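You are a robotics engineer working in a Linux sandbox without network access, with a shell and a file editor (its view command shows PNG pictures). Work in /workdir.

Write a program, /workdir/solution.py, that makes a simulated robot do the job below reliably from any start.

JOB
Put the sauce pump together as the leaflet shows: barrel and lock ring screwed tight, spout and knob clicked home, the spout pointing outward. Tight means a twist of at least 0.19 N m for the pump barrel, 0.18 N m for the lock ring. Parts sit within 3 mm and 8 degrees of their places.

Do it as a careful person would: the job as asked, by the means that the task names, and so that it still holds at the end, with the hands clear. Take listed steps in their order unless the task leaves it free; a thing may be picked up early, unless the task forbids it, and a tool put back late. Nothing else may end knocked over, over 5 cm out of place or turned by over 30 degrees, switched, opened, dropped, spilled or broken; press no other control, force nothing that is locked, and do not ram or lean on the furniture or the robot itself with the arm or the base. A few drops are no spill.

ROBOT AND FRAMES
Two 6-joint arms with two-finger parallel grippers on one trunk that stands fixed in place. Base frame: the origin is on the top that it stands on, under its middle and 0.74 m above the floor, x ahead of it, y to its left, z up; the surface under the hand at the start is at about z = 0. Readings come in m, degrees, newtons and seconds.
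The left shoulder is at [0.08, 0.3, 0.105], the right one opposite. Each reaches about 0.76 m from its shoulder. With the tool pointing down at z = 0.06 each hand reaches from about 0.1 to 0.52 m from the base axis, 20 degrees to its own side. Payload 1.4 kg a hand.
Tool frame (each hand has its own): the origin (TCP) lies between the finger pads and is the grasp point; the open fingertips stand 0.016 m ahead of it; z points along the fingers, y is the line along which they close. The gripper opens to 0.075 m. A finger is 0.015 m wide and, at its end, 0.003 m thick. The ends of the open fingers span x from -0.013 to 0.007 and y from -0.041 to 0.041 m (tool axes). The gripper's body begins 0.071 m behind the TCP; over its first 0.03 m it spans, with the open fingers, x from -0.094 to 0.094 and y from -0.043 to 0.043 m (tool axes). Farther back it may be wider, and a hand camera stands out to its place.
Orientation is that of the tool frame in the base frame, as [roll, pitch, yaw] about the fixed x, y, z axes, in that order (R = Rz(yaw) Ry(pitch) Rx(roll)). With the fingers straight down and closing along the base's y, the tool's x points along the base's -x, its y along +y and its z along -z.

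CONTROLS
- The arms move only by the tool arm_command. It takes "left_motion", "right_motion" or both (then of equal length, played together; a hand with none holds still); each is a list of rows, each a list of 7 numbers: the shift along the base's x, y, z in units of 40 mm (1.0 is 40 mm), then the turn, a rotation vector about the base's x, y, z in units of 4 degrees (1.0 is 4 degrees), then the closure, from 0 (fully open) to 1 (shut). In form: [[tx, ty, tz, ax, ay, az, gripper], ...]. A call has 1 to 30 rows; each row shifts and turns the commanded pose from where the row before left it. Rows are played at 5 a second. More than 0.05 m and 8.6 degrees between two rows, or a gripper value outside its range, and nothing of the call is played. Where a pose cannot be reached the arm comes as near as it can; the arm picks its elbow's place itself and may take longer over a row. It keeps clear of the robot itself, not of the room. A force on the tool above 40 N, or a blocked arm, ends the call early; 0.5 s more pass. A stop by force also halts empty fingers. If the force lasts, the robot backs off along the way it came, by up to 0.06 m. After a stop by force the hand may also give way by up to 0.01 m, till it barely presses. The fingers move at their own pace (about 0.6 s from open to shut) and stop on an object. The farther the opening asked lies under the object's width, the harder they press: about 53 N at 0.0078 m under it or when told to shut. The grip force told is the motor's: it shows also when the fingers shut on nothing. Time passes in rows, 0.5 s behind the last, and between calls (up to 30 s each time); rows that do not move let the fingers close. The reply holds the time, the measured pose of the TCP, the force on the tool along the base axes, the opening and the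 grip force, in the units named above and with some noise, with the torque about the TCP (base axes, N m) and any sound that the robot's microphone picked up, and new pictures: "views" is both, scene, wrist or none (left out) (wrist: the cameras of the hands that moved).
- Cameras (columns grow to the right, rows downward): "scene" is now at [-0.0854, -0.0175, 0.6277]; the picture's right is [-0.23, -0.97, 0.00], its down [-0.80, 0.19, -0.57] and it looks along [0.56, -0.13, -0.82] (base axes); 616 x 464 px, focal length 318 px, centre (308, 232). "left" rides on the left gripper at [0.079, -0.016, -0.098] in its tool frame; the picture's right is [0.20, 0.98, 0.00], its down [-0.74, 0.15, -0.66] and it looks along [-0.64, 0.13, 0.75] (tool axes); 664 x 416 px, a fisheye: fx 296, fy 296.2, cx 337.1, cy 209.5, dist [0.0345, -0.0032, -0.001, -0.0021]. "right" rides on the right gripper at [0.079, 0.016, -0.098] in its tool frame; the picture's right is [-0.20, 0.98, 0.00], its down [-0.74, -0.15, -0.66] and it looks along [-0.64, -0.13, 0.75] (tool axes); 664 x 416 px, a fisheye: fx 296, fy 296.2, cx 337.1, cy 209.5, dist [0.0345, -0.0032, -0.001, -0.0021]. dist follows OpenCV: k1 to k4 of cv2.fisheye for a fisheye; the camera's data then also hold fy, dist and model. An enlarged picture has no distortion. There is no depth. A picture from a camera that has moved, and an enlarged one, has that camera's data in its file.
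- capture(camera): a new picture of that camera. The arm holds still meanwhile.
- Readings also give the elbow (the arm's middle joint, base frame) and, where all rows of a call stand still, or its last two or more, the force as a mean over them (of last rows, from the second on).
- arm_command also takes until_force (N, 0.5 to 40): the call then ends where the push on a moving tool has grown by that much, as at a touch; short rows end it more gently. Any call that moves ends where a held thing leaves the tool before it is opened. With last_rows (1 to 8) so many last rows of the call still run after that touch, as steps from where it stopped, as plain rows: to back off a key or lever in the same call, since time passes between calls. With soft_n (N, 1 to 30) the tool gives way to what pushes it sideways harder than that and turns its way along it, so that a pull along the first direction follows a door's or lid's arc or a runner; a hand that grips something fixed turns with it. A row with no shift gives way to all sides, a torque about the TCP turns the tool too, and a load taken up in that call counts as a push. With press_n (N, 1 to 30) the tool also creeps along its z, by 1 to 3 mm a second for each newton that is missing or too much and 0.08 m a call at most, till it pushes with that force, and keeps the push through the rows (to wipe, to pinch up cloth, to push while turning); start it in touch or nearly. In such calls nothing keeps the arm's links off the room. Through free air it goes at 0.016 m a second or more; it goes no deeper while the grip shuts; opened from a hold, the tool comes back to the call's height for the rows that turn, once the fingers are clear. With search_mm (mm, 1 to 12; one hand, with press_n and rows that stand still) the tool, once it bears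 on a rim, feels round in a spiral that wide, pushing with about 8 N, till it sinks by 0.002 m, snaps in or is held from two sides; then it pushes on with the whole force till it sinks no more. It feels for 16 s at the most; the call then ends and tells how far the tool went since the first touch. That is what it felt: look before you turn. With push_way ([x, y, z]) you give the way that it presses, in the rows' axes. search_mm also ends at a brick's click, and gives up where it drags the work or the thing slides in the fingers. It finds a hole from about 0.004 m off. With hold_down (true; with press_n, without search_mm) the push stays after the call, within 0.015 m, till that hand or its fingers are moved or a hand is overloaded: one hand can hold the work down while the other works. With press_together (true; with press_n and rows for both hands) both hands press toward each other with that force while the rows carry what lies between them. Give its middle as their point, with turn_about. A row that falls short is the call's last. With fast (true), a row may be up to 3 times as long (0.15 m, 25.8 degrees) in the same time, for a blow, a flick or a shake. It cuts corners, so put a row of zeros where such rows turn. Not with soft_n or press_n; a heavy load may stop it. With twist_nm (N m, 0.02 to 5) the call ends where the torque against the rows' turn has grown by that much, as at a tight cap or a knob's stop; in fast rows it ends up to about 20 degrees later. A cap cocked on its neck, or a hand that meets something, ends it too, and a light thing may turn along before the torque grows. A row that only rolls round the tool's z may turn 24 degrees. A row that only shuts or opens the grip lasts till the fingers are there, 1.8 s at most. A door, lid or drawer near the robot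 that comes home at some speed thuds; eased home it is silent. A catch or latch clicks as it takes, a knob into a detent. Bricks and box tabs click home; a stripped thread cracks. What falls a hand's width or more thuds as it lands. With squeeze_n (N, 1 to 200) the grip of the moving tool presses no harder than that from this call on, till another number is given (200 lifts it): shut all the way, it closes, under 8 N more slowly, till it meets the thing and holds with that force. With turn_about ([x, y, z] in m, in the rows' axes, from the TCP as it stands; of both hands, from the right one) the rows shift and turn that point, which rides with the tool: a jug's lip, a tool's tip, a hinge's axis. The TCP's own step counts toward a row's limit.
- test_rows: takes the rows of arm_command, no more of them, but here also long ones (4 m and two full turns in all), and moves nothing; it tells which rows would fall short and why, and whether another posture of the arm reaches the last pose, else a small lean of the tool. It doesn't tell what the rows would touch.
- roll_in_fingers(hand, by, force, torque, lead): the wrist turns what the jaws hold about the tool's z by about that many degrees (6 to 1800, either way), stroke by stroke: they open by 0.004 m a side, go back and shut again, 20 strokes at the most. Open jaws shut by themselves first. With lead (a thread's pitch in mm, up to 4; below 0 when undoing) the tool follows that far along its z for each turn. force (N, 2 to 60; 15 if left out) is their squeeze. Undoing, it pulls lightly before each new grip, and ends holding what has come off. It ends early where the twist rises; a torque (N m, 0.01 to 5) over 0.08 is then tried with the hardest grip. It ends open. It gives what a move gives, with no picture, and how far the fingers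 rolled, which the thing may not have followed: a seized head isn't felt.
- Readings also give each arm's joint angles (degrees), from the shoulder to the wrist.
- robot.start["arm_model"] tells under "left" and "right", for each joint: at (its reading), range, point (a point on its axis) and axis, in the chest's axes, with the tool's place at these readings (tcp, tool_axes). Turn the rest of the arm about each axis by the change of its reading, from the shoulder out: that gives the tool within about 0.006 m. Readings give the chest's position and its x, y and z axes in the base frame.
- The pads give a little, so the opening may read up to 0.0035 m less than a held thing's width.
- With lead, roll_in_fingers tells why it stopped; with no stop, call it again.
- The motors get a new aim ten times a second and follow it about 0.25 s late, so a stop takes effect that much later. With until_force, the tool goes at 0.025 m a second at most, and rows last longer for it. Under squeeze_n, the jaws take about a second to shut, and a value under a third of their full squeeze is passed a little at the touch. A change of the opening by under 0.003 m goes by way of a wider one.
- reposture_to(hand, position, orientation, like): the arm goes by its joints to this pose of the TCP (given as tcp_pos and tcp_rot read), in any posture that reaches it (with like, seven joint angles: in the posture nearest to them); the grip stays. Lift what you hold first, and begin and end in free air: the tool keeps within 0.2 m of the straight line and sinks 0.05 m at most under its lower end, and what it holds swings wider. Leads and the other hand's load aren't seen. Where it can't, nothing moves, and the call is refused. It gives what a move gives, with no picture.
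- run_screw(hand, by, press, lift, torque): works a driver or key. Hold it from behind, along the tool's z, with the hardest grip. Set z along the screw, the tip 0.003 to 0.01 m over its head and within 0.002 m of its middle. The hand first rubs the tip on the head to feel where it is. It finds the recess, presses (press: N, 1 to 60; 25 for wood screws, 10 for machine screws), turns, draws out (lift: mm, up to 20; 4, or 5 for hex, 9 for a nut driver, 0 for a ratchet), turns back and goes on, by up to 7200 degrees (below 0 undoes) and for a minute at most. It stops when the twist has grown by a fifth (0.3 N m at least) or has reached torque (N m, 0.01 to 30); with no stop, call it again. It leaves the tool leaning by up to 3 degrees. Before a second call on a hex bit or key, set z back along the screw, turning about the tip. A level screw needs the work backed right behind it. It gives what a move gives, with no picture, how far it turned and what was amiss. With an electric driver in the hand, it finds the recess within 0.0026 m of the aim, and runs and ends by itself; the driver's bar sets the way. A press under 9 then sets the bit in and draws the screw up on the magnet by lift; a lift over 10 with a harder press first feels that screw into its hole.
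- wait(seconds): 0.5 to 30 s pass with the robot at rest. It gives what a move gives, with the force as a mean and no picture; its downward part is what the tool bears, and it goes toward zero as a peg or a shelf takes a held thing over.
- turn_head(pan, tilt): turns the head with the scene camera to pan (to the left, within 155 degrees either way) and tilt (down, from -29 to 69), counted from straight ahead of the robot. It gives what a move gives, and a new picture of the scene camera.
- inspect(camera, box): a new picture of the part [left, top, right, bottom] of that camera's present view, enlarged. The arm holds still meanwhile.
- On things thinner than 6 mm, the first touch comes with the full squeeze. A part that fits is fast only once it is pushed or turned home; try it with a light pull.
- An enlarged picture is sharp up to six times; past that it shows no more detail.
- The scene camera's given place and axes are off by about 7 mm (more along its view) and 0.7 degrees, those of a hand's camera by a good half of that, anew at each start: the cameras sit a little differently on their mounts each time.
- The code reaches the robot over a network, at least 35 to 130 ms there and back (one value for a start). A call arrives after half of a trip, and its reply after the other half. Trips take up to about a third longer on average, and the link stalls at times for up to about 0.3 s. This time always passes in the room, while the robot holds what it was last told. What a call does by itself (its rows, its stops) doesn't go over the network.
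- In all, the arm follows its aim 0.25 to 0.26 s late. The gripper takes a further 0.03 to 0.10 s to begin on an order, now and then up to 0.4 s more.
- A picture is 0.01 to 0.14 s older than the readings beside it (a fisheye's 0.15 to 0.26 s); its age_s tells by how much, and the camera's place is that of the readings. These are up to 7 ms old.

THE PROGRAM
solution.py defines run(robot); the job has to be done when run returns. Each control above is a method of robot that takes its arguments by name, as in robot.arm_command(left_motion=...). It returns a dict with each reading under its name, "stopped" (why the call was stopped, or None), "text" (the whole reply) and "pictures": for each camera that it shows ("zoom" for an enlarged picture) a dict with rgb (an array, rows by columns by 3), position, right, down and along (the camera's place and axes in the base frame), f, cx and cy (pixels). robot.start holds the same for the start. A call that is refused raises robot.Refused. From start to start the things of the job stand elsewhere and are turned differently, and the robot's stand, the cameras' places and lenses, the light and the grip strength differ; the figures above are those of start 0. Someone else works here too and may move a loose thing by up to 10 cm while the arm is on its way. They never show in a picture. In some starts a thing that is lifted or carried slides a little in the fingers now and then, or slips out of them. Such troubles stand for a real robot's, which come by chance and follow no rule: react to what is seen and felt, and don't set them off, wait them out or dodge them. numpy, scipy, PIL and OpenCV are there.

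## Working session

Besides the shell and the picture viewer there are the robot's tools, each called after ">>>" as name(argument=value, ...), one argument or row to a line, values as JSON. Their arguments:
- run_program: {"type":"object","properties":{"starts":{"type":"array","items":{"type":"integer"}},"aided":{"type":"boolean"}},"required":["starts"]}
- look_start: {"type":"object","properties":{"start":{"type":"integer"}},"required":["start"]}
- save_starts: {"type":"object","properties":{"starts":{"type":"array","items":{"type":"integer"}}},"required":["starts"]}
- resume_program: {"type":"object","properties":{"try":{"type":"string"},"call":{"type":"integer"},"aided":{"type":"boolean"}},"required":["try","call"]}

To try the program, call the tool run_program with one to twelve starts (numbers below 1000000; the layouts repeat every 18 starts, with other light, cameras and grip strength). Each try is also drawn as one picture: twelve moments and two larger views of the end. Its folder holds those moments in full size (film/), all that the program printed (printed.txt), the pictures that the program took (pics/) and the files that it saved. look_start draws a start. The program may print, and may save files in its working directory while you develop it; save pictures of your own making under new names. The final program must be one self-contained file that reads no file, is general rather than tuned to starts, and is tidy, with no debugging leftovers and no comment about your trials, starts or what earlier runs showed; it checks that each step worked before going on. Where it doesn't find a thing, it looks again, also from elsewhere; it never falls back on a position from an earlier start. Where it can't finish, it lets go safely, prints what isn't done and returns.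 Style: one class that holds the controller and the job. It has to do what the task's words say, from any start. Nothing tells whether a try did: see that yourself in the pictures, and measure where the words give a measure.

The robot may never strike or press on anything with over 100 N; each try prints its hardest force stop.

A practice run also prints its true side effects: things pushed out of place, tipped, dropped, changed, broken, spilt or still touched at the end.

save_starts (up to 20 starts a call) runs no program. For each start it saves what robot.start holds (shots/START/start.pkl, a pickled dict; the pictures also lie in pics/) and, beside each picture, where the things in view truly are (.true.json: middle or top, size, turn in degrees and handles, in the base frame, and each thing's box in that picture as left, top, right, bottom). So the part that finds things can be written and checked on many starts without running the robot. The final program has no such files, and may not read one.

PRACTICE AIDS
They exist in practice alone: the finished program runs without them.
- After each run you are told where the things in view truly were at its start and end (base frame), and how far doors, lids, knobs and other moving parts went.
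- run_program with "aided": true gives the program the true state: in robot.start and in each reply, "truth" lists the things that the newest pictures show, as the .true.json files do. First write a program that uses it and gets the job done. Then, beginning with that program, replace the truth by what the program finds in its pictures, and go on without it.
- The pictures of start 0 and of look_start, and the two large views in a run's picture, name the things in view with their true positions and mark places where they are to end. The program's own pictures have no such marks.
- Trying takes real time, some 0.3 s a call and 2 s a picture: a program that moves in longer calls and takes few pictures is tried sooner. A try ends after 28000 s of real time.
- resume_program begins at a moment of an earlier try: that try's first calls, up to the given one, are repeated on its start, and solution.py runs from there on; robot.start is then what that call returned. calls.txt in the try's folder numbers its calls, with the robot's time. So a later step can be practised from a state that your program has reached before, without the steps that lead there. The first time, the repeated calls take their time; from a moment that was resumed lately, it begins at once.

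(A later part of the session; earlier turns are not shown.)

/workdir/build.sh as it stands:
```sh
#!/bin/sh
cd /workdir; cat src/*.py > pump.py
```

```bash
cd /workdir && cat src/70_handling* src/80_fitting*
```

```text
    # ------------------------------------------------------------ taking and placing

    def approaches(self, name, T, lift, obstacles=None):
        """The best approach to a part at T for each way of holding it that has one."""
        obstacles, places = self.obstacles([name]) if obstacles is None else obstacles, turned_copies(name, T)
        ways = {way: best_approach(self.arms[way.hand], name, places, grasp(name, *way[1:]), lift, obstacles)
                for way in map(Way._make, product(SIDE, GRIPS[name].turns, TILTS, range(len(GRIPS[name].xs))))}
        return {way: approach._replace(merit=approach.merit - self.setbacks * self.chance.uniform())
                for way, approach in ways.items() if approach}

    def takes(self, name):
        """The approaches to a loose part, which is looked for if it has not been found."""
        if name not in self.parts:
            self.search(name)
        return self.approaches(name, self.parts[name], seat_lift(name) if name == self.misfit else pick_lift(name))

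    def held(self, hand):
        return self.tool(hand) @ self.load[hand].place

    def holding(self, hand, T, tool=None):
        """The tool's pose that puts the held part at T; a round part is turned as this tool pose, or the present one, has it."""
        name, place, _ = self.load[hand]
        if is_round(name):
            T = T @ standing(0, 0, 0, heading(inverse(T) @ (self.tool(hand) if tool is None else tool) @ place))
        return T @ inverse(place)

    def measure_load(self, hand, picture=None):
        """Sees how the part sits in the fingers, in which it may have slid; a ball finds its seat anyway."""
        name, tool = self.load[hand].name, self.tool(hand)
        if not SHAPES[name].blocks:
            return
        picture = picture or self.close_up(hand, apply(self.held(hand), SURFACES[name]))
        spread = (MM, 0.2 * MM, MM, 0.3 * DEG, 2 * DEG, 0.3 * DEG)
        T, score = self.fit_widely(picture, name, self.held(hand), spread, tool @ pose(p=(0, 0, 0.008)))
        if score > 0.25:
            self.load[hand] = self.load[hand]._replace(place=inverse(tool) @ T)

    def shut(self, hand, name):
        self.set_opening(hand, 0, squeeze_n=GRIPS[name].force)
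        self.play(hand, [], rest=2)
        if not -5 * MM < self.width(hand) - GRIPS[name].width * MM < 3 * MM:
            raise Trouble(f"the fingers missed the {name}")

    def pick(self, hand, name, approach):
        """Looks at a part from above it, takes it and lifts it."""
        grip = GRIPS[name]
        self.set_opening(hand, approach.opening)
        self.hover(hand, shifted(approach.tool, UP * approach.lift))
        self.play(hand, [], rest=1)
        T = self.measure(hand, name, self.parts[name])
        if T is None:
            self.refuted[name] = self.last_seen[name] = self.parts.pop(name)[:3, 3]
            self.misfit = None
            raise Trouble(f"the {name} is not where it was")
        self.parts[name] = T
        place = pose(approach.place[:3, :3], T[:3, 3]) if is_round(name) else T
        approach = approach._replace(place=place, tool=place @ inverse(approach.place) @ approach.tool)
        self.move(hand, shifted(approach.tool, UP * approach.lift))
        self.settle(hand, approach.tool, 0.8 * MM)
        self.shut(hand, name)
        place = inverse(self.tool(hand)) @ self.parts.pop(name)
        self.load[hand] = Load(name, shifted(place, (0, -apply(place, (grip.xs[0] * MM, 0, grip.low * MM))[1], 0)), approach)
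        self.misfit = None
        self.withdraw(hand)
        self.measure_load(hand)

    def hover_load(self, hand, approach):
        self.hover(hand, self.holding(hand, shifted(approach.place, UP * approach.lift), approach.tool))

    def release(self, hand, opening):
        self.parts[self.load[hand].name], self.load[hand] = self.held(hand), None
        self.set_opening(hand, opening)
        self.withdraw(hand)

    def set_down(self, hand, approach):
        """Stands the held part at a free place."""
        name = self.load[hand].name
        self.hover_load(hand, approach)
        self.play(hand, [], rest=1)
        self.measure_load(hand)
        self.settle(hand, self.holding(hand, shifted(approach.place, UP * 4 * MM)), MM)
        self.move(hand, self.holding(hand, shifted(approach.place, -UP * MM)), MM, until_force=8, rest=1)
        self.release(hand, approach.opening)
        self.parts[name] = pose(standing(0, 0, 0, heading(self.parts[name]))[:3, :3], approach.place[:3, 3])
        T = self.measure(hand, name, self.parts[name])
        if T is None:
            raise Trouble(f"the {name} does not stand where it was put")
        self.parts[name] = T

    def free_places(self, name, avoid):
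        """Standing poses with room round the part, out of the pump's way and in easy reach; the best first."""
        others, body = self.obstacles([name]), SURFACES[name][::5]
        low, tall = (cKDTree(others[others[:, 2] > z, :2]) for z in (-1, 0.05))
        best, found = np.array([0.3, 0.12 * np.sign(self.parts[name][1, 3])]), []
        for x, y, yaw in product(np.arange(0.12, 0.46, 0.03), np.arange(-0.36, 0.37, 0.03), range(0, 360, 360 if is_round(name) else 60)):
            T = standing(x, y, 0, yaw * DEG)
            points = apply(T, body)[:, :2]
            room, hand_room = low.query(points)[0].min(), (low if top(name) > 0.05 else tall).query(points)[0].min()
            if room > 0.02 and norm(points - avoid[:2]).min() > 0.1 and (name == "foot" or not hinders(name, T, self.site)):
                found.append((norm(T[:2, 3] - best) + 5 * max(0.03 - room, 0) + 4 * max(0.06 - hand_room, 0) + 0.05 * self.chance.uniform(), T))
        return [T for _, T in sorted(found, key=lambda entry: entry[0])[:50]]

    def set_aside(self, name, onward=None, avoid=np.ones(3)):
        """Carries a part to a free place away from the spot to avoid; if the approaches to its next place are given,
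        to one that suits them."""
        takes = self.unblock(name)
        for place in self.free_places(name, avoid):
            puts = self.approaches(name, place, pick_lift(name))
            way = best_way(takes, puts)
            if way and (onward is None or best_way(puts, onward)):
                self.pick(way.hand, name, takes[way])
                return self.set_down(way.hand, puts[way])
        raise Trouble(f"there is no place to which the {name} can be moved")

    def unblock(self, name):
        """The approaches to a loose part, after neighbours that leave no room for the hand have been set aside."""
        for _ in range(4):
            takes, T = self.takes(name), self.parts[name]
            if takes:
                return takes
            loose = [part for part in self.parts if part not in (name, "stand", "spout", *self.fitted)]
            loose.sort(key=lambda part: norm(apply(self.parts[part], SURFACES[part]) - T[:3, 3] - UP * 0.05).min())
            blockers = next((loose[:count] for count in range(1, 6)
                             if self.approaches(name, T, pick_lift(name), self.obstacles([name, *loose[:count]]))), [])
            neighbour = next((part for part in blockers[::-1] if self.takes(part)), None)
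            if neighbour is None:
                break
            self.set_aside(neighbour, avoid=T[:3, 3])
        raise Trouble(f"no hand gets at the {name}")

    def fetch(self, name, target, lift):
        """Takes a part so that it can go to the target, by way of another place if need be; gives the hand and its approach."""
        for _ in range(2):
            takes, puts = self.unblock(name), self.approaches(name, target, lift)
            way = best_way(takes, puts)
            if way:
                self.pick(way.hand, name, takes[way])
                return way.hand, puts[way]
            if not puts or name == "spout":
                break
            self.set_aside(name, puts)
        raise Trouble(f"no hand can bring the {name} to its place")

    # ------------------------------------------------------------ fitting and screwing

    def at_seat(self, name, height):
        return self.parts["foot"] @ in_line(name, height)

    def entrance(self, name):
        """Where a part is held just before it enters: over the lid's hole, the plunger's rod or else its seat."""
        T = self.at_seat(name, SEATS[name].entry + 3)
        if name == "spout":
            T[:2, 3] = apply(self.parts["lid"], (SEATS[name].x * MM, 0, 0))[:2]
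        elif SEATS[name].entry >= SEATS["ring"].entry:
            T[:2, 3] = apply(self.parts["plunger"], UP * top("plunger"))[:2]
        return T

    def view_work(self, hand, focus):
        """A hand's picture of the pump round a point, and of what the hand holds."""
        self.play(hand, [], rest=2)
        points = self.pump_points()
        load = [apply(self.held(hand), SURFACES[self.load[hand].name])] if self.load[hand] else []
        return self.close_up(hand, np.vstack([points[norm(points - focus) < 0.08], *load]))

    def align(self, hand, name):
        """Takes the held part to its entrance, guided by pictures that show both."""
        for _ in range(5):
            picture = self.view_work(hand, self.entrance(name)[:3, 3])
            self.measure_load(hand, picture)
            self.fit_pump(picture, self.entrance(name)[:3, 3], (MM, MM, 0.3 * MM, 0.1 * DEG, 0.1 * DEG, 0.3 * DEG))
            goal = self.holding(hand, self.entrance(name))
            shift, turn = gap(self.tool(hand), goal)
            self.settle(hand, goal)
            if shift < 2 * MM and turn < 2 * DEG:
                return
        raise Trouble(f"the {name} cannot be lined up with its seat")

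    def lower(self, hand, name):
        """Lowers the held part from its entrance, feeling for the way in where it sticks; tells whether it has arrived."""
        def left():
            return (self.held(hand) - self.at_seat(name, seat.let_go))[2, 3]

        seat, self.sounds = SEATS[name], ""
        beyond, force = 2 * MM * bool(seat.force), max(seat.force, 6)
        self.move(hand, self.holding(hand, shifted(self.at_seat(name, seat.let_go), -UP * beyond)), 1.5 * MM, until_force=force, rest=2)
        for _ in range(2):
            if left() > 2 * MM:
                self.play(hand, [], rest=2, press_n=5, search_mm=3, push_way=DOWN)
                self.move(hand, shifted(self.tool(hand), -UP * max(left() + beyond, 0)), 1.5 * MM, until_force=force, rest=2)
        for push in (18, 28):
            if name in SNAPPED_PARTS and left() < 4 * MM and not self.sounds:
                self.play(hand, [], rest=10, press_n=push, push_way=DOWN)
        return left() < 2 * MM

    def insert(self, name):
        """Takes a part, lines it up with its seat and puts it in."""
        seat = SEATS[name]
        hand, put = self.fetch(name, self.at_seat(name, seat.let_go), seat_lift(name))
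        self.hover_load(hand, put)
        for _ in range(3):
            self.align(hand, name)
            if self.lower(hand, name):
                self.release(hand, put.opening)
                self.fitted[name] = in_line(name, seat.let_go if name in SCREWED_PARTS else seat.home)
                self.place_pump(self.parts["foot"])
                return
            self.move(hand, shifted(self.tool(hand), UP * (self.entrance(name) - self.held(hand))[2, 3]), 0.003)
        raise Trouble(f"the {name} does not go in")

    def turn(self, hand, axis, angle, step, **options):
        """Turns the hand about the upright line through axis; tells how far it turned."""
        start, count, about = self.tool(hand), int(abs(angle) / step) + 1, standing(*axis[:2])
        self.play(hand, [joints_for(self.arms[hand], about @ standing(0, 0, 0, angle * share) @ inverse(about) @ start)
                         for share in np.arange(1, count + 1) / count], rest=2, **options)
        return wrapped(heading(self.tool(hand)) - heading(start) - angle / 2) + angle / 2

    def sweep(self, hand, name, tilt):
        """The longest range of turns through which the hand can screw the part: its start and its length in degrees."""
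        arm, obstacles, opening = self.arms[hand], self.obstacles([name]), GRIPS[name].width * MM + SCREW_SPARE
        free = []
        for turn in range(0, 360, 10):
            tool = standing(*self.parts[name][:3, 3]) @ grasp(name, turn, tilt)
            q, high = joints_for(arm, tool), obstacles[obstacles[:, 2] > tool[2, 3] - 0.018]
            free.append(joint_room(arm, q) > 4 * DEG and abs(q[5]) < 100 * DEG and hand_clearance(hand, tool, opening, high) > 6 * MM
                        and joint_room(arm, joints_for(arm, shifted(tool, UP * pick_lift(name)))) > 0 and arm_clearance(hand, q, obstacles) > 0.012)
        lengths = [next((k for k in range(19) if not free[(first - k) % 36]), 19) - 1 for first in range(36)]
        first = int(np.argmax(lengths))
        return first * 10, lengths[first] * 10

    def regrip(self, hand, name, turn, tilt):
        """Sees from above where the pump stands and how far a part is screwed down, and shuts the fingers on it."""
        def grip():
            return standing(*self.parts[name][:3, 3]) @ grasp(name, turn, tilt)

        focus = self.parts[name][:3, 3]
        self.set_opening(hand, GRIPS[name].width * MM + SCREW_SPARE)
        self.hover(hand, shifted(grip(), UP * pick_lift(name)))
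        picture = self.view_work(hand, focus)
        self.fit_pump(picture, focus, (2 * MM, 2 * MM, 0.3 * MM, 0.1 * DEG, 0.1 * DEG, 2 * DEG))
        self.parts[name] = self.fit(picture, name, self.parts[name], (0.3 * MM, 0.3 * MM, 1.5 * MM, 0, 0, 0))[0]
        self.fitted[name] = in_line(name, (self.parts[name] - self.parts["foot"])[2, 3] / MM)
        self.move(hand, shifted(grip(), UP * pick_lift(name)))
        self.settle(hand, grip(), 0.8 * MM)
        self.shut(hand, name)

    def stroke(self, name, snug):
        """Turns a part clockwise, bearing down so that the pump does not turn on the bench: far and quickly, or, once it
        is snug, slowly and harder. Tells whether the twist stopped it."""
        ways = [(hand, tilt, *self.sweep(hand, name, tilt)) for hand in SIDE for tilt in (0, 5, 10, 15)]
        ways = [way for way in ways if way[3] >= 50]
        if not ways:
            raise Trouble(f"no hand has room to turn the {name}")
        hand, tilt, first, length = max(ways, key=lambda way: way[3] - 4 * way[1] + 30 * (way[0] in self.free_level)
                                        + 30 * self.setbacks * self.chance.uniform())
        span, step, push, twist = (45, 2, 22, 0.35) if snug else (length, 7, 12, 0.15)
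        self.regrip(hand, name, first - (length - span) / 2, tilt)
        axis = self.parts[name][:3, 3]
        self.play(hand, [], rest=4, press_n=push, push_way=DOWN)
        turned = self.turn(hand, axis, -span * DEG, step * DEG, press_n=push, push_way=DOWN, twist_nm=twist)
        stuck = bool(self.state["stopped"])
        self.fitted[name] = shifted(self.fitted[name], UP * PITCH * turned / (2 * np.pi))
        self.place_pump(self.parts["foot"])
        self.set_opening(hand, GRIPS[name].width * MM + SCREW_SPARE)
        self.withdraw(hand)
        self.turn(hand, axis, -turned, 8 * DEG)
        return stuck

    def screw(self, name):
        """Screws a part that rests on its thread down tight."""
        snug = False
        for _ in range(30):
            snug, was_snug = self.stroke(name, snug), snug
            if snug and was_snug and self.fitted[name][2, 3] < (SEATS[name].home + 2) * MM:
                self.fitted[name] = in_line(name, SEATS[name].home)
                return
        raise Trouble(f"the {name} does not come tight")
```

```bash
cd /workdir && cat src/90_job* dev/rig.py
```

```text
    # ------------------------------------------------------------ the job

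    def choose_site(self):
        """The place for the pump that takes the least clearing, and to which the spout can be brought."""
        def effort(site):
            blockers = [name for name, T in self.parts.items() if name not in ("foot", *self.fitted) and hinders(name, T, site)]
            fixed = "stand" in blockers or "spout" in blockers or awkwardness(site) > 1.1
            shift, turn = gap(site, self.parts["foot"])
            return 100 * fixed + len(blockers) + 0.7 * (shift > 0) + (turn / np.pi) ** 2 + 0.8 * awkwardness(site)

        takes = self.approaches("spout", self.parts["spout"], pick_lift("spout"), self.surroundings)
        for site in sorted(SITES + [self.parts["foot"]], key=effort):
            obstacles = np.vstack([self.surroundings, apply(site, built_before("spout"))])
            if best_way(takes, self.approaches("spout", site @ in_line("spout", SEATS["spout"].let_go), seat_lift("spout"), obstacles)):
                return site
        raise Trouble("there is no place to build the pump")

    def lay_foot(self):
        """Clears a place for the pump and stands the foot there. Once the barrel is in, the pump stays where it is."""
        for name in SEARCH_ORDER:
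            if name not in self.parts:
                self.search(name)
        self.site = self.parts["foot"] if "barrel" in self.fitted else self.choose_site()
        stays = self.site is self.parts["foot"]
        due, *later = [name for name in SEATS if name not in self.fitted] or [None]
        for name in later if stays else [due, *later]:
            if name != "spout" and hinders(name, self.parts[name], self.site):
                self.set_aside(name)
        if not stays:
            self.parts = {name: T for name, T in self.parts.items() if name == "foot" or name not in self.fitted}
            self.set_down(*self.fetch("foot", self.site, pick_lift("foot")))
        self.site, self.fitted["foot"] = self.parts["foot"], np.eye(4)
        self.place_pump(self.site)
        self.see_pump()

    def confirm_inside(self, name):
        """Looks into a bore to see that a ball or the spring lies in it."""
        for _ in range(3):
            mouth, T = self.at_seat(name, SEATS[name].entry)[:3, 3], self.parts[name]
            picture = self.look_at(mouth, 0.03, (0.052, -0.016, 0.04))
            inside = picture is None or (coils_show(picture, T, self.hiding(INNER_PARTS)) if name == "spring"
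                                         else port_is_covered(picture, T, mouth[2] - T[2, 3]))
            self.see_pump()
            if inside:
                return
        self.last_seen[name] = self.parts.pop(name)[:3, 3]
        del self.fitted[name]
        raise Trouble(f"the {name} is not in the pump")

    def confirm(self, name):
        """Sees that a part sits at its place on the pump."""
        spread = np.array([0.3 * MM, 0.3 * MM, 2 * MM, DEG, DEG, 0 if is_round(name) else 2 * DEG])
        picture = self.see_pump()
        for look in range(3):
            if look:
                picture = self.look_at(self.parts[name][:3, 3], 0.05, (0, 0, 0.09)) or picture
                self.fit_pump(picture, self.parts[name][:3, 3], (MM, MM, 0.3 * MM, 0.1 * DEG, 0.1 * DEG, 0.3 * DEG))
            T, score = self.fit_widely(picture, name, self.parts[name], spread)
            shift, turn = gap(T, self.at_seat(name, SEATS[name].home))
            if score > 0.35 and shift < 2.5 * MM and (lean(T) if is_round(name) else turn) < 6 * DEG:
                return
        if score < 0.35:
            self.last_seen[name] = self.parts.pop(name)[:3, 3]
            del self.fitted[name]
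        elif name not in SCREWED_PARTS:
            del self.fitted[name]
            self.parts[name], self.misfit = T, name
        raise Trouble(f"the {name} does not sit right")

    def install(self, name):
        if self.setbacks:
            self.lay_foot()
        if name not in self.fitted:
            self.insert(name)
        if name in SCREWED_PARTS:
            self.screw(name)
        (self.confirm_inside if name in INNER_PARTS else self.confirm)(name)

    def clear_hands(self):
        """Puts back what a hand holds, lets go of all else and parks the arms."""
        for hand in SIDE:
            if self.load[hand]:
                self.withdraw(hand)
                self.set_down(hand, self.load[hand].source)
            elif not self.opening[hand]:
                self.set_opening(hand, self.width(hand) + 0.012)
            self.withdraw(hand)
        for hand in SIDE:
            self.park(hand)

    def start_over(self):
        """Clears the hands and looks at the whole bench anew."""
        self.clear_hands()
        if self.spots is not None:
            picture = mosaic(*self.tiles())
            if self.fitted:
                self.find_pump(picture)
            self.take_stock(picture)
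        if self.fitted:
            self.see_pump()

    def persist(self, step, *arguments):
        """Does a step, starting over after trouble; tells whether it worked."""
        for self.setbacks in range(TRIES):
            try:
                if self.setbacks:
                    self.start_over()
                step(*arguments)
                return True
            except Exception as trouble:
                print(f"Trouble: {trouble}.")
        return False

    def assemble(self):
        steps = [("finding the parts", self.survey)] + [(f"calibrating the {hand} arm", self.calibrate, hand) for hand in SIDE]
        steps += [("placing the foot", self.lay_foot)] + [(f"fitting the {name}", self.install, name) for name in SEATS]
        while steps and self.persist(*steps[0][1:]):
            steps.pop(0)
        undone = [step[0] for step in steps] + ([] if self.persist(self.clear_hands) else ["clearing the hands"])
        print(f"Not done: {', '.join(undone)}." if undone else "The pump is put together.")


def run(robot):
    PumpAssembler(robot).assemble()
"""dev only: logging, checkpoints and resuming"""
import sys,os,time,glob,pickle,traceback
sys.path[:0]=['/workdir','/workdir/dev']
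import pump
from pump import *
from harness import Logged,rundir
np.set_printoptions(precision=2,suppress=True,linewidth=220)
P=PumpAssembler
TEST_TIGHT=False
def overlay(p,shape,T,size=360,label=''):
    eye=p['pose'][:3,3];u=project(p,apply(T,outline(shape,apply(inverse(T),eye))[0]))
    h,w=p['rgb'].shape[:2];v=u.clip(0,[w,h]);c=(v.max(0)+v.min(0))/2;k=max(np.ptp(v,axis=0).max()*0.7,20)
    a=size/2/k;M=np.array([[a,0,size/2-(c[0]-.5)*a-.5],[0,a,size/2-(c[1]-.5)*a-.5]])
    im=cv2.warpAffine(p['rgb'],M,(size,size),flags=cv2.INTER_CUBIC).clip(0,255).astype(np.uint8)
    for v in (u-c)*a+size/2-.5: cv2.circle(im,tuple(int(x*16) for x in np.clip(v,-99,999)),14,(0,255,255),-1,cv2.LINE_AA,4)
    cv2.putText(im,label,(3,14),0,.45,(255,255,0),1,cv2.LINE_AA)
    return im
class Rig(P):
    def __init__(s,robot,resume=None):
        s.robot=Logged(robot);P.__init__(s,s.robot);s.out=open('log.txt','w');s.skip=0;s.step=0;s.notes=[];s.quiet=False;s.poses={}
        if resume:
            d=rundir(resume[0],resume[2] if len(resume)>2 else '*')
            n,state,lens=pickle.load(open(f'{d}/cp_{resume[1]}.pkl','rb'))
            s.__dict__.update(state);s.robot.n=n;s.skip,s.step=s.step,0
            drift=max(norm(np.array(robot.start[h+'_tcp_pos'])-s.state[h+'_tcp_pos']) for h in SIDE)
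            s.state=robot.start;s.robot.start=dict(robot.start,pictures=lens);print('resumed at',n,'drift',drift)
    def say(s,*a): print(f'[{s.robot.n}]',*a,file=s.out,flush=True)
    def checkpoint(s,name):
        st={k:v for k,v in s.__dict__.items() if k not in('robot','out','poses','seen')};st['state']={k:v for k,v in s.state.items() if k!='pictures'}
        lens={c:dict(p,rgb=np.zeros(np.shape(p['rgb'])[:2],bool)) for c,p in s.robot.start['pictures'].items()}
        pickle.dump((s.robot.n,st,lens),open(f'cp_{name}.pkl','wb'));s.say(f'## checkpoint {name} clock {s.state["clock"]} cpu {time.process_time():.0f}')
    def persist(s,step,*a):
        if s.step>=s.skip:
            s.checkpoint('_'.join([step.__name__,*a]).replace('install_','').replace(' ','_'))
            def logged(*a):
                try: step(*a)
                except Trouble as t:
                    s.say('TROUBLE',t,[f.name for f in traceback.extract_tb(t.__traceback__)][1:]);raise
                except Exception: s.say('CRASH');traceback.print_exc(file=sys.stdout);traceback.print_exc(file=s.out);raise
            ok=P.persist(s,logged,*a)
        else: ok=True
        s.step+=1;return ok
    def call(s,name,**k):
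        r=P.call(s,name,**k)
        if r.get('pictures') and 'truth' in r: s.seen=r['truth']
        if r.get('stopped') or r.get('heard') or 'search_mm' in k:
            s.say('   !',{a:b for a,b in k.items() if 'motion' not in a},[l[:150] for l in r['text'].split('\n') if not l.startswith(('left_','right_','clock','chest','head','truth'))])
        return r
    def picture(s,camera,box=None):
        p=P.picture(s,camera,box);p['n']=s.robot.n
        s.poses[s.robot.n]=dict(pose=p['pose'],parts=dict(s.parts),fitted=dict(s.fitted),site=s.site,load=dict(s.load),tools={h:s.tool(h) for h in SIDE},widths={h:s.width(h) for h in SIDE})
        return p
    def show(s,h,label=''):
        st=s.state;s.say(label,f'p {s.tool(h)[:3,3]*1e3} F {st.get(h+"_mean force",st[h+"_force"])} M {st[h+"_moment"]} w {st[h+"_width"]*1e3:.1f}')
    def report(s,picture,name,T,U,sc):
        s.say(f'  fit {name} {sc:.2f} at {U[:3,3]*1e3} d {(U-T)[:3,3]*1e3} w {rotation_vector(U[:3,:3]@T[:3,:3].T)/DEG}')
        cv2.imwrite(f'fit_{s.robot.n:04d}_{name.replace(" ","_")}.jpg',overlay(picture,SHAPES[name],U,label=f'{s.robot.n} {name} {sc:.2f}')[...,::-1])
    def fit(s,picture,name,T,spread,pivot=None):
        U,sc=P.fit(s,picture,name,T,spread,pivot)
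        if not s.quiet: s.report(picture,name,T,U,sc)
        return U,sc
    def fit_widely(s,picture,name,T,*a):
        s.quiet=True;U,sc=P.fit_widely(s,picture,name,T,*a);s.quiet=False;s.report(picture,name,T,U,sc);return U,sc
    def fit_pump(s,picture,focus,spread):
        real=pump.locate
        def spy(picture,solids,T,*a):
            U,sc=real(picture,solids,T,*a)
            s.say(f'  pump {sc:.2f} at {U[:3,3]*1e3} {heading(U)/DEG:.1f} d {(apply(U@inverse(T),focus)-focus)*1e3} w {rotation_vector(U[:3,:3]@T[:3,:3].T)/DEG}')
            im=picture['rgb'].clip(0,255).astype(np.uint8)[...,::-1].copy()
            dots=[(seen_outline(picture,solids,U,s.hiding(s.fitted))[0],(255,255,0))]+[(seen_outline(picture,SHAPES[l.name],s.held(h),s.hiding([l.name]))[0],(0,255,0)) for h,l in s.load.items() if l]
            for pts,c in dots:
                for v in project(picture,pts)-.5: cv2.circle(im,tuple(int(x*16) for x in v),14,c,-1,cv2.LINE_AA,4)
            cv2.putText(im,f'{s.robot.n} {sc:.2f}',(3,18),0,.6,(0,255,255),1,cv2.LINE_AA);cv2.imwrite(f'pump_{s.robot.n:04d}.jpg',im)
            return U,sc
        pump.locate=spy
        try: return P.fit_pump(s,picture,focus,spread)
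        finally: pump.locate=real
    def find(s,picture,name,spots):
        real=pump.find_standing
        def spy(*a):
            T,sc=real(*a);s.say(f'  find {name} {sc:.2f}','' if T is None else f'{T[:2,3]*1e3} {heading(T)/DEG:.0f}');return T,sc
        pump.find_standing=spy
        try: return P.find(s,picture,name,spots)
        finally: pump.find_standing=real
    def pick(s,h,n,a):
        s.say(f'PICK {n} {h} tilt {180-lean(a.tool)/DEG:.0f} merit {a.merit:.1f} at {a.place[:2,3]*1e3}');P.pick(s,h,n,a)
    def hover_load(s,h,a):
        s.say(f'BRING merit {a.merit:.1f} to {a.place[:3,3]*1e3} q {joints_for(s.arms[h],a.tool)/DEG}');P.hover_load(s,h,a)
    def lower(s,h,n):
        s.say(f'  aligned {(s.held(h)-s.entrance(n))[:3,3]*1e3} lean {lean(s.held(h))/DEG:.1f}');ok=P.lower(s,h,n)
        s.show(h,f'LOWER {n} {ok} {(s.held(h)-s.at_seat(n,SEATS[n].let_go))[:3,3]*1e3} {s.sounds}');return ok
    def turn(s,h,axis,angle,step,**o):
        t=P.turn(s,h,axis,angle,step,**o)
        if o: s.show(h,f'STROKE {h} {t/DEG:.0f} of {angle/DEG:.0f} tilt {180-lean(s.tool(h))/DEG:.0f}')
        return t
    def rel(s,n):
        t={x['name']:x for x in getattr(s,'seen',[])};k={'ring':'lock ring','barrel':'pump barrel'}[n]
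        return f"rel {(t[k]['yaw']-t['valve foot']['yaw'])%360} foot {t['valve foot']['yaw']}" if k in t and 'valve foot' in t else '?'
    def regrip(s,h,n,turn,tilt):
        P.regrip(s,h,n,turn,tilt);s.say(f'  REGRIP height {s.fitted[n][2,3]*1e3:.1f} {s.rel(n)}');s.last=(h,turn,tilt)
    def screw(s,n):
        P.screw(s,n)
        if not TEST_TIGHT: return
        h,turn,tilt=s.last;s.regrip(h,n,turn,tilt);axis=s.parts[n][:3,3]
        s.play(h,[],rest=4,press_n=30,push_way=DOWN);s.turn(h,axis,-45*DEG,2*DEG,press_n=30,push_way=DOWN,twist_nm=0.52)
        s.set_opening(h,GRIPS[n].width*MM+SCREW_SPARE);s.withdraw(h);s.view_work(h,axis);s.say('  AFTER',s.rel(n));s.fitted[n]=in_line(n,SEATS[n].home)
    def insert(s,n):
        if n in INNER_PARTS and TEST_TIGHT: s.look_at(s.at_seat(n,SEATS[n].entry)[:3,3],0.03,(0.06,-0.016,0.04))
        P.insert(s,n)
    def look_at(s,spot,radius,aim):
        p=P.look_at(s,spot,radius,aim);s.say(f'  LOOK {spot*1e3} {radius}',None if p is None else f'from {(p["pose"][:3,3]-spot)*1e3}');return p
    def confirm(s,n):
        try: P.confirm(s,n)
        finally: s.truth({'ring':'lock','second collar':'collar'}.get(n,n),'foot')
    def confirm_inside(s,n):
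        try: P.confirm_inside(s,n)
        finally: s.truth(n,'foot')
    def start_over(s):
        try: P.start_over(s)
        except Trouble as t: s.say('TROUBLE in start_over',t,[f.name for f in traceback.extract_tb(t.__traceback__)][1:]);raise
        except Exception: s.say('CRASH');traceback.print_exc(file=sys.stdout);traceback.print_exc(file=s.out);raise
    def truth(s,*names):
        if 'truth' not in s.state: return
        s.picture('scene')
        s.say('  T:',' | '.join(f"{t['name']} {np.array(t['centre'])*1e3} y{t['yaw']} t{t['tilt']} z{np.array(t['foot_top_z'])*1e3}" for t in s.state.get('truth',[]) if any(n in t['name'] for n in names)))
def guarded(job,f=P.assemble):
    try: f(job)
    except Exception: traceback.print_exc(file=sys.stdout);traceback.print_exc(file=job.out)
    job.checkpoint('end');job.robot.extra=job.poses;job.robot.save();print('calls',job.robot.n,'clock',job.state['clock'],'cpu',round(time.process_time()))
```

```bash
cd /workdir && ./build.sh && grep -n "checkpoint" runs/039_start104/log.txt | head -20; awk '/checkpoint spring/,/checkpoint end/' runs/039_start104/log.txt | cut -c1-230 | head -70
```

```text
1:[0] ## checkpoint survey clock 0.0 cpu 1
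16:[18] ## checkpoint calibrate_left clock 17.2 cpu 25
17:[57] ## checkpoint calibrate_right clock 123.9 cpu 36
18:[96] ## checkpoint lay_foot clock 207.3 cpu 47
50:[162] ## checkpoint large_ball clock 334.0 cpu 82
60:[194] ## checkpoint small_ball clock 393.7 cpu 86
70:[227] ## checkpoint barrel clock 450.2 cpu 91
114:[358] ## checkpoint spring clock 695.8 cpu 103
367:[909] ## checkpoint clear_hands clock 1975.4 cpu 309
368:[911] ## checkpoint end clock 1986.7 cpu 309
[358] ## checkpoint spring clock 695.8 cpu 103
[358] PICK spring left tilt 15 merit 3.0 at [240.5   90.71]
[363]   fit spring 0.39 at [239.82  89.26   0.  ] d [-0.69 -1.45  0.  ] w [  0.     0.   -11.45]
[371]   fit spring 0.53 at [238.16  91.11  34.97] d [-1.31  1.16  2.61] w [-0.78 -0.32 -0.02]
[371] BRING merit 2.5 to [197.28 -22.33 103.  ] q [-66.9   12.66  85.74  66.22  -1.95  -4.92]
[374]   fit spring 0.54 at [197.81 -21.13 137.69] d [-0.31  0.5   0.4 ] w [0.4 0.2 0. ]
[374]   pump 0.65 at [198.17 -21.7    0.06] -90.9 d [0.85 0.7  0.06] w [-0.03 -0.02  0.09]
[379]   fit spring 0.55 at [197.81 -22.2  122.55] d [-0.19  0.24  0.22] w [0.05 0.04 0.  ]
[379]   pump 0.67 at [197.25 -22.32   0.09] -91.0 d [-0.07  0.09  0.09] w [-0.04 -0.02 -0.01]
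[382]   aligned [ 1.15 -0.78  0.26] lean 0.4
[383]    ! {'until_force': 6} ["left joints allow a turn about the tool's z of: [130.0, -120.0]", "stopped in row 11 (left hand): the force on the tool changed by as much as was asked; the commanded pose now lies on the row's line
[384]    ! {'press_n': 5, 'search_mm': 3, 'push_way': [0.0, 0.0, -1.0]} ["left joints allow a turn about the tool's z of: [130.0, -110.0]", 'the left tool went since the first touch: [0.0002, -0.0001, -0.0033]']
[385]    ! {'until_force': 6} ["left joints allow a turn about the tool's z of: [130.0, -120.0]", "stopped in row 2 (left hand): the force on the tool changed by as much as was asked; the commanded pose now lies on the row's line,
[386]    ! {'press_n': 5, 'search_mm': 3, 'push_way': [0.0, 0.0, -1.0]} ["left joints allow a turn about the tool's z of: [130.0, -120.0]", 'the left tool went since the first touch: [0.0, 0.0001, -0.0014]']
[387]    ! {'until_force': 6} ["left joints allow a turn about the tool's z of: [130.0, -120.0]", "stopped in row 3 (left hand): the force on the tool changed by as much as was asked; the commanded pose now lies on the row's line,
[387] LOWER spring True [-3.74  9.05  0.86]  p [194.27 -13.57 134.92] F [-0.46, -0.58, 7.12] M [-0.04, -0.02, 0.03] w 27.5
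[393]   LOOK [197.2  -22.24 118.09] 0.03 from [-27.38  -8.03 137.35]
[396]   pump 0.60 at [197.38 -22.41   0.  ] -91.1 d [ 0.11 -0.08  0.  ] w [ 0.    0.   -0.11]
[401]   LOOK [197.38 -22.41 118.  ] 0.03 from [-23.29   7.2  137.06]
[404]   pump 0.59 at [197.39 -22.39   0.  ] -91.2 d [0.01 0.02 0.  ] w [ 0.    0.   -0.05]
[409]   LOOK [197.39 -22.39 118.  ] 0.03 from [-22.82   3.89 141.08]
[412]   pump 0.59 at [197.39 -22.39   0.  ] -91.2 d [-0. -0.  0.] w [0. 0. 0.]
[412] TROUBLE the spring is not in the pump ['install', 'confirm_inside', 'confirm_inside']
[425]   find lid 0.89 [451.26  74.6 ] -94
[425]   find stand 0.77 [389.64 -96.94] -5
[425]   fit spout 0.80 at [389.17 -96.69   4.03] d [0.53 0.16 0.03] w [ 0.01  0.37 -0.13]
[425]   find plunger 0.75 [182.2  325.75] -0
[425]   find gasket 0.96 [116.65 -92.68] 0
[425]   find knob 0.74 [ 298.36 -277.11] 0
[425]   find ring 0.57 [332.11  31.64] -0
[425]   find collar 0.86 [ 234.   -205.55] 0
[425]   find second collar 0.85 [ 327.86 -211.64] 0
[425]   find spring 0.40 [256.83 -22.45] 74
[426]   pump 0.60 at [197.38 -22.41   0.  ] -91.1 d [ 0.94 -0.14  0.  ] w [ 0.   0.  -0.8]
[427]   pump 0.60 at [197.38 -22.39   0.  ] -91.2 d [0.   0.02 0.  ] w [ 0.    0.   -0.05]
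[427] PICK spring right tilt 10 merit 1.6 at [256.83 -22.45]
[432]   fit spring 0.00 at [256.83 -22.45  -0.  ] d [0. 0. 0.] w [ 0.    0.   -0.02]
[432] TROUBLE the spring is not where it was ['install', 'insert', 'insert', 'fetch', 'pick', 'pick']
[447]   find lid 0.89 [451.26  74.61] -94
[447]   find stand 0.77 [389.64 -96.96] -5
[447]   fit spout 0.80 at [389.17 -96.7    4.03] d [0.53 0.17 0.03] w [ 0.01  0.37 -0.1 ]
[447]   find plunger 0.76 [182.21 325.76] -0
[447]   find gasket 0.96 [116.66 -92.68] 0
[447]   find knob 0.74 [ 298.37 -277.11] 0
[447]   find ring 0.57 [332.11  31.64] -0
[447]   find collar 0.86 [ 234.   -205.54] 0
[447]   find second collar 0.85 [ 327.86 -211.63] 0
[447]   find spring 0.24 [263.52 -14.16] 67
[448]   pump 0.60 at [197.38 -22.4    0.  ] -91.1 d [ 0.42 -0.09  0.  ] w [ 0.    0.   -0.27]
[453]   LOOK [262.  -4.   0.] 0.08 from [-84.37 -91.12 244.52]
[453]   find spring 0.50 [204.48  48.16] 2
[456]   pump 0.59 at [197.39 -22.39   0.  ] -91.2 d [0.01 0.01 0.  ] w [ 0.    0.   -0.04]
[456] PICK spring right tilt 10 merit 2.6 at [204.48  48.16]
[461]   fit spring -0.02 at [207.76  47.75   0.  ] d [ 3.28 -0.4   0.  ] w [-0.    0.   -4.62]
[461] TROUBLE the spring is not where it was ['install', 'insert', 'insert', 'fetch', 'pick', 'pick']
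[476]   find lid 0.89 [451.26  74.6 ] -94
[476]   find stand 0.77 [389.64 -96.95] -5
[476]   fit spout 0.80 at [389.16 -96.7    4.03] d [0.52 0.15 0.03] w [ 0.    0.37 -0.14]
[476]   find plunger 0.75 [182.2  325.75] -0
[476]   find gasket 0.96 [116.65 -92.68] 0
[476]   find knob 0.74 [ 298.38 -277.12] 0
[476]   find ring 0.57 [332.11  31.64] -0
[476]   find collar 0.86 [ 234.   -205.56] 0
[476]   find second collar 0.85 [ 327.86 -211.62] 0
[476]   find spring 0.47 [256.11 -20.36] 34
[477]   pump 0.60 at [197.38 -22.41   0.  ] -91.1 d [ 0.68 -0.14  0.  ] w [ 0.    0.   -0.52]
[478]   pump 0.60 at [197.38 -22.39   0.  ] -91.2 d [-0.    0.02  0.  ] w [ 0.    0.   -0.04]
[478] PICK spring right tilt 10 merit 1.3 at [256.11 -20.36]
[483]   fit spring -0.03 at [255.86 -20.21  -0.  ] d [-0.25  0.15 -0.  ] w [-0.  -0.   1.5]
[483] TROUBLE the spring is not where it was ['install', 'insert', 'insert', 'fetch', 'pick', 'pick']
```

```bash
cd /workdir && awk '/checkpoint spout/,/checkpoint end/' runs/039_start109/log.txt | cut -c1-260 | head -90
```

```text
[490] ## checkpoint spout clock 972.8 cpu 130
[490] PICK spout right tilt 28 merit 3.0 at [376.02  10.16]
[495]   fit spout 0.84 at [376.26  10.42   4.03] d [ 0.24  0.26 -0.01] w [-0.02 -0.01 -0.52]
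[503]   fit spout 0.79 at [375.25  10.19  62.25] d [-0.32  0.6   0.42] w [ 0.36  0.08 -0.01]
[503] BRING merit 2.6 to [138.23  -5.9   32.  ] q [ 64.31  -5.62 108.73  59.02 -23.34 -45.89]
[506]   fit spout 0.69 at [138.94  -6.56 104.36] d [ 0.09  0.81 -0.59] w [ 0.17 -0.19  0.  ]
[506]   pump 0.77 at [159.19 -59.25   0.05] 112.3 d [-1.22  0.35 -0.01] w [-0.03 -0.08  0.09]
[511]   fit spout 0.70 at [137.93  -4.71  99.97] d [ 0.01  0.39 -0.4 ] w [ 0.16 -0.01 -0.01]
[511]   pump 0.75 at [160.24 -59.77  -0.08] 112.2 d [-0.1  -0.1  -0.16] w [-0.05 -0.09 -0.02]
[514]   aligned [-0.38 -0.62 -0.28] lean 0.3
[515]    ! {'until_force': 8} ["right joints allow a turn about the tool's z of: [180.0, -70.0]", "stopped in row 7 (right hand): the force on the tool changed by as much as was asked; the commanded pose now lies on the row's line, as far along as t"]
[516]    ! {'press_n': 5, 'search_mm': 3, 'push_way': [0.0, 0.0, -1.0]} ["right joints allow a turn about the tool's z of: [180.0, -70.0]", 'the right tool went since the first touch: [0.0002, -0.0011, -0.0019]']
[517]    ! {'until_force': 8} ["right joints allow a turn about the tool's z of: [180.0, -70.0]", "stopped in row 5 (right hand): the force on the tool changed by as much as was asked; the commanded pose now lies on the row's line, as far along as t"]
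[518]    ! {'press_n': 5, 'search_mm': 3, 'push_way': [0.0, 0.0, -1.0]} ["right joints allow a turn about the tool's z of: [180.0, -70.0]", 'the right tool went since the first touch: [0.0011, -0.0008, -0.0003]']
[519]    ! {'until_force': 8} ["right joints allow a turn about the tool's z of: [180.0, -60.0]", "stopped in row 4 (right hand): the force on the tool changed by as much as was asked; the commanded pose now lies on the row's line, as far along as t"]
[519] LOWER spout False [ 0.34 15.58 10.76]  p [142.62 -10.07 143.61] F [-0.9, -0.5, -0.4] M [0.08, 0.04, -0.01] w 17.3
[522]   fit spout 0.65 at [144.24  -2.52  99.35] d [ 5.03 -9.31 -0.22] w [-4.68 -2.48 -0.28]
[522]   pump 0.43 at [159.69 -59.58   0.06] 112.2 d [-0.53  0.02  0.04] w [ 0.   -0.06 -0.08]
[522]   pump 0.73 at [159.66 -60.03  -0.  ] 104.9 d [ 6.56  1.85 -0.  ] w [-0.   -0.   -7.35]
[522]   pump 0.74 at [159.66 -59.96  -0.  ] 104.9 d [-7.54 -3.72 -0.  ] w [-0.   -0.    7.66]
[522]   pump 0.44 at [159.5  -59.53   0.  ] 126.4 d [0.08 0.35 0.  ] w [ 0.   -0.   -0.82]
[527]   fit spout 0.71 at [144.9   -6.88  99.29] d [ 0.36 -2.39 -0.34] w [-1.42 -0.36  0.01]
[527]   pump 0.78 at [159.11 -59.45   0.11] 105.2 d [-0.99  0.64  0.02] w [-0.08 -0.08  0.3 ]
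[530]   aligned [-0.81 -0.02  0.22] lean 0.0
[532]    ! {'until_force': 8} ["right joints allow a turn about the tool's z of: [170.0, -80.0]", "stopped in row 13 (right hand): the force on the tool changed by as much as was asked; the commanded pose now lies on the row's line, as far along as "]
[533]    ! {'press_n': 5, 'search_mm': 3, 'push_way': [0.0, 0.0, -1.0]} ["right joints allow a turn about the tool's z of: [170.0, -80.0]", 'the right tool went since the first touch: [0.0005, 0.0011, -0.0003]']
[534]    ! {'until_force': 8} ["right joints allow a turn about the tool's z of: [170.0, -80.0]", "stopped in row 3 (right hand): the force on the tool changed by as much as was asked; the commanded pose now lies on the row's line, as far along as t"]
[535]    ! {'press_n': 5, 'search_mm': 3, 'push_way': [0.0, 0.0, -1.0]} ["right joints allow a turn about the tool's z of: [170.0, -70.0]", 'the right tool went since the first touch: [0.001, 0.0007, -0.0004]']
[536]    ! {'until_force': 8} ["right joints allow a turn about the tool's z of: [170.0, -70.0]", "stopped in row 5 (right hand): the force on the tool changed by as much as was asked; the commanded pose now lies on the row's line, as far along as t"]
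[536] LOWER spout False [ 3.19 18.77 10.43]  p [149.19  -2.09 143.06] F [-1.0, -0.2, -0.2] M [0.04, 0.03, -0.04] w 17.0
[539]   fit spout 0.86 at [152.14  -1.07  99.33] d [  4.22 -13.25   0.2 ] w [-6.51 -2.15 -0.21]
[539]   pump 0.38 at [159.52 -59.05   0.16] 104.9 d [-0.17  1.01  0.14] w [-0.01 -0.01  0.  ]
[539]   pump 0.75 at [159.6  -59.54  -0.  ] 95.8 d [ 9.18  2.19 -0.  ] w [-0.   -0.   -9.13]
[539]   pump 0.75 at [159.59 -59.52  -0.  ] 95.8 d [-5.81 -1.35 -0.  ] w [-0.    0.    5.85]
[539]   pump 0.44 at [159.43 -58.89   0.  ] 127.9 d [-7.98 -1.52  0.  ] w [-0.   -0.    7.96]
[544]   fit spout 0.82 at [155.    -4.32  98.55] d [ 0.15 -2.64 -0.68] w [-1.55 -0.05  0.02]
[544]   pump 0.81 at [160.01 -59.34   0.02] 96.0 d [ 0.12  0.37 -0.09] w [-0.1  -0.06  0.18]
[547]   aligned [-0.26  0.86 -0.15] lean 0.2
[549]    ! {'until_force': 8} ["right joints allow a turn about the tool's z of: [160.0, -90.0]", "stopped in row 13 (right hand): the force on the tool changed by as much as was asked; the commanded pose now lies on the row's line, as far along as "]
[550]    ! {'press_n': 5, 'search_mm': 3, 'push_way': [0.0, 0.0, -1.0]} ["right joints allow a turn about the tool's z of: [160.0, -90.0]", 'the right tool went since the first touch: [-0.0007, -0.0002, -0.0002]']
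[551]    ! {'until_force': 8} ["right joints allow a turn about the tool's z of: [160.0, -90.0]", "stopped in row 4 (right hand): the force on the tool changed by as much as was asked; the commanded pose now lies on the row's line, as far along as t"]
[552]    ! {'press_n': 5, 'search_mm': 3, 'push_way': [0.0, 0.0, -1.0]} ["right joints allow a turn about the tool's z of: [160.0, -90.0]", 'the right tool went since the first touch: [0.0051, 0.002, -0.0173]', 'stopped in row 2 (right hand): it sank and bears
[555] LOWER spout True [  7.58  12.44 -22.6 ]  p [160.69   5.08 110.5 ] F [-2.53, -7.04, 27.49] M [-2.1, -0.17, -0.07] w 17.1
[560]   pump 0.58 at [160.58 -59.48   0.  ] 88.3 d [0.98 0.06 0.  ] w [ 0.    0.   -7.48]
[560]   fit plunger 0.69 at [160.49 -59.6   65.97] d [-0.09 -0.12 -0.03] w [0.14 0.25 0.  ]
[560]   fit lid 0.72 at [160.94 -59.13  94.06] d [0.36 0.36 0.06] w [-0.07 -0.01 -0.38]
[560]   fit spout 0.13 at [162.26  -1.51  31.97] d [-0.05 -0.   -0.03] w [-0.02 -0.24  3.37]
[560]   fit spout 0.34 at [162.11  -1.54  26.94] d [-0.2  -0.03 -5.06] w [-0.18 -4.76  4.94]
[560]   LOOK [162.31  -1.51  32.  ] 0.05 None
[560]   pump 0.58 at [160.59 -59.5    0.03] 88.3 d [-0.   -0.01  0.02] w [-0.01  0.01  0.01]
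[560]   fit spout 0.35 at [162.11  -1.55  27.01] d [-0.2  -0.04 -5.02] w [-0.23 -4.76  5.03]
[560]   LOOK [162.31  -1.52  32.02] 0.05 None
[560]   pump 0.58 at [160.59 -59.5    0.03] 88.3 d [-0.   -0.01  0.02] w [-0.01  0.01  0.01]
[560]   fit spout 0.34 at [162.11  -1.55  26.99] d [-0.2  -0.04 -5.03] w [-0.21 -4.79  4.81]
[560] TROUBLE the spout does not sit right ['install', 'confirm', 'confirm']
[573]   find stand 0.85 [376.26  10.  ] 37
[573]   fit spout 0.11 at [375.08   9.8    3.93] d [-0.38  0.42 -0.07] w [ 0.2   0.17 22.9 ]
[573]   find knob 0.79 [311.19 146.68] -0
[573]   find ring 0.55 [241.73 111.04] 0
[573]   find collar 0.90 [309.53  97.77] -0
[573]   find second collar 0.91 [ 387.48 -166.97] 0
[574]   pump 0.62 at [160.57 -59.5    0.  ] 88.3 d [-0.02 -0.02  0.  ] w [-0.    0.   -0.01]
[574]   fit plunger 0.66 at [160.48 -59.61  65.97] d [-0.09 -0.12 -0.03] w [ 0.13  0.26 -0.  ]
[574]   fit lid 0.68 at [160.9  -59.17  94.05] d [0.33 0.33 0.05] w [-0.08 -0.01 -0.4 ]
[579]   LOOK [158.  26.   0.] 0.08 from [-81.4   30.54 257.98]
[579]   fit spout 0.00 at [375.46   9.39   4.  ] d [0. 0. 0.] w [0. 0. 0.]
[583]   LOOK [242.   4.   0.] 0.08 from [ 52.94  65.66 258.  ]
[583]   fit spout 0.00 at [375.46   9.39   4.  ] d [0. 0. 0.] w [0. 0. 0.]
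[587]   LOOK [84.  2.  0.] 0.08 from [157.94  57.2  213.23]
[587]   fit spout 0.00 at [375.46   9.39   4.  ] d [0. 0. 0.] w [0. 0. 0.]
[591]   LOOK [296. 114.   0.] 0.08 from [ 24.92  82.56 258.22]
[591]   fit spout 0.12 at [374.69   9.12   4.03] d [-0.77 -0.27  0.03] w [ 0.09 -0.26  0.01]
[598]   LOOK [228. -98.   0.] 0.08 from [-20.03 -80.17 261.84]
[598]   fit spout 0.00 at [375.46   9.39   4.  ] d [0. 0. 0.] w [0. 0. 0.]
[605]   LOOK [406.  94.   0.] 0.08 from [-117.96   50.51  240.93]
[605]   fit spout 0.12 at [375.05   9.15   4.01] d [-0.42 -0.24  0.01] w [ 0.3  -0.11  4.8 ]
[609]   LOOK [200. 110.   0.] 0.08 from [ 47.06  71.52 255.99]
[609]   fit spout 0.00 at [375.46   9.39   4.  ] d [0. 0. 0.] w [0. 0. 0.]
[609]   LOOK [128. 394.   0.] 0.08 None
[613]   LOOK [366.  -2.   0.] 0.08 from [-127.58   -5.    240.71]
[613]   fit spout 0.01 at [375.28  10.21   3.99] d [-0.19  0.82 -0.01] w [-0.3  -0.07  0.04]
[617]   LOOK [ 88. -46.   0.] 0.08 from [103.58 175.78 181.  ]
[617]   fit spout 0.00 at [375.46   9.39   4.  ] d [0. 0. 0.] w [0. 0. 0.]
[624]   LOOK [ 410. -128.    0.] 0.08 from [-119.07  -38.3   241.55]
[624]   fit spout 0.00 at [375.46   9.39   4.  ] d [0. 0. 0.] w [0. 0. 0.]
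[630]   LOOK [134. 530.   0.] 0.08 from [ 81.38 -24.81 257.35]
[630]   fit spout 0.00 at [375.46   9.39   4.  ] d [0. 0. 0.] w [0. 0. 0.]
[634]   LOOK [466. 146.   0.] 0.08 from [-114.93  -56.79  241.18]
[634]   fit spout 0.00 at [375.46   9.39   4.  ] d [0. 0. 0.] w [0. 0. 0.]
[638]   LOOK [456.  22.   0.] 0.08 from [-145.37   83.65  211.84]
```

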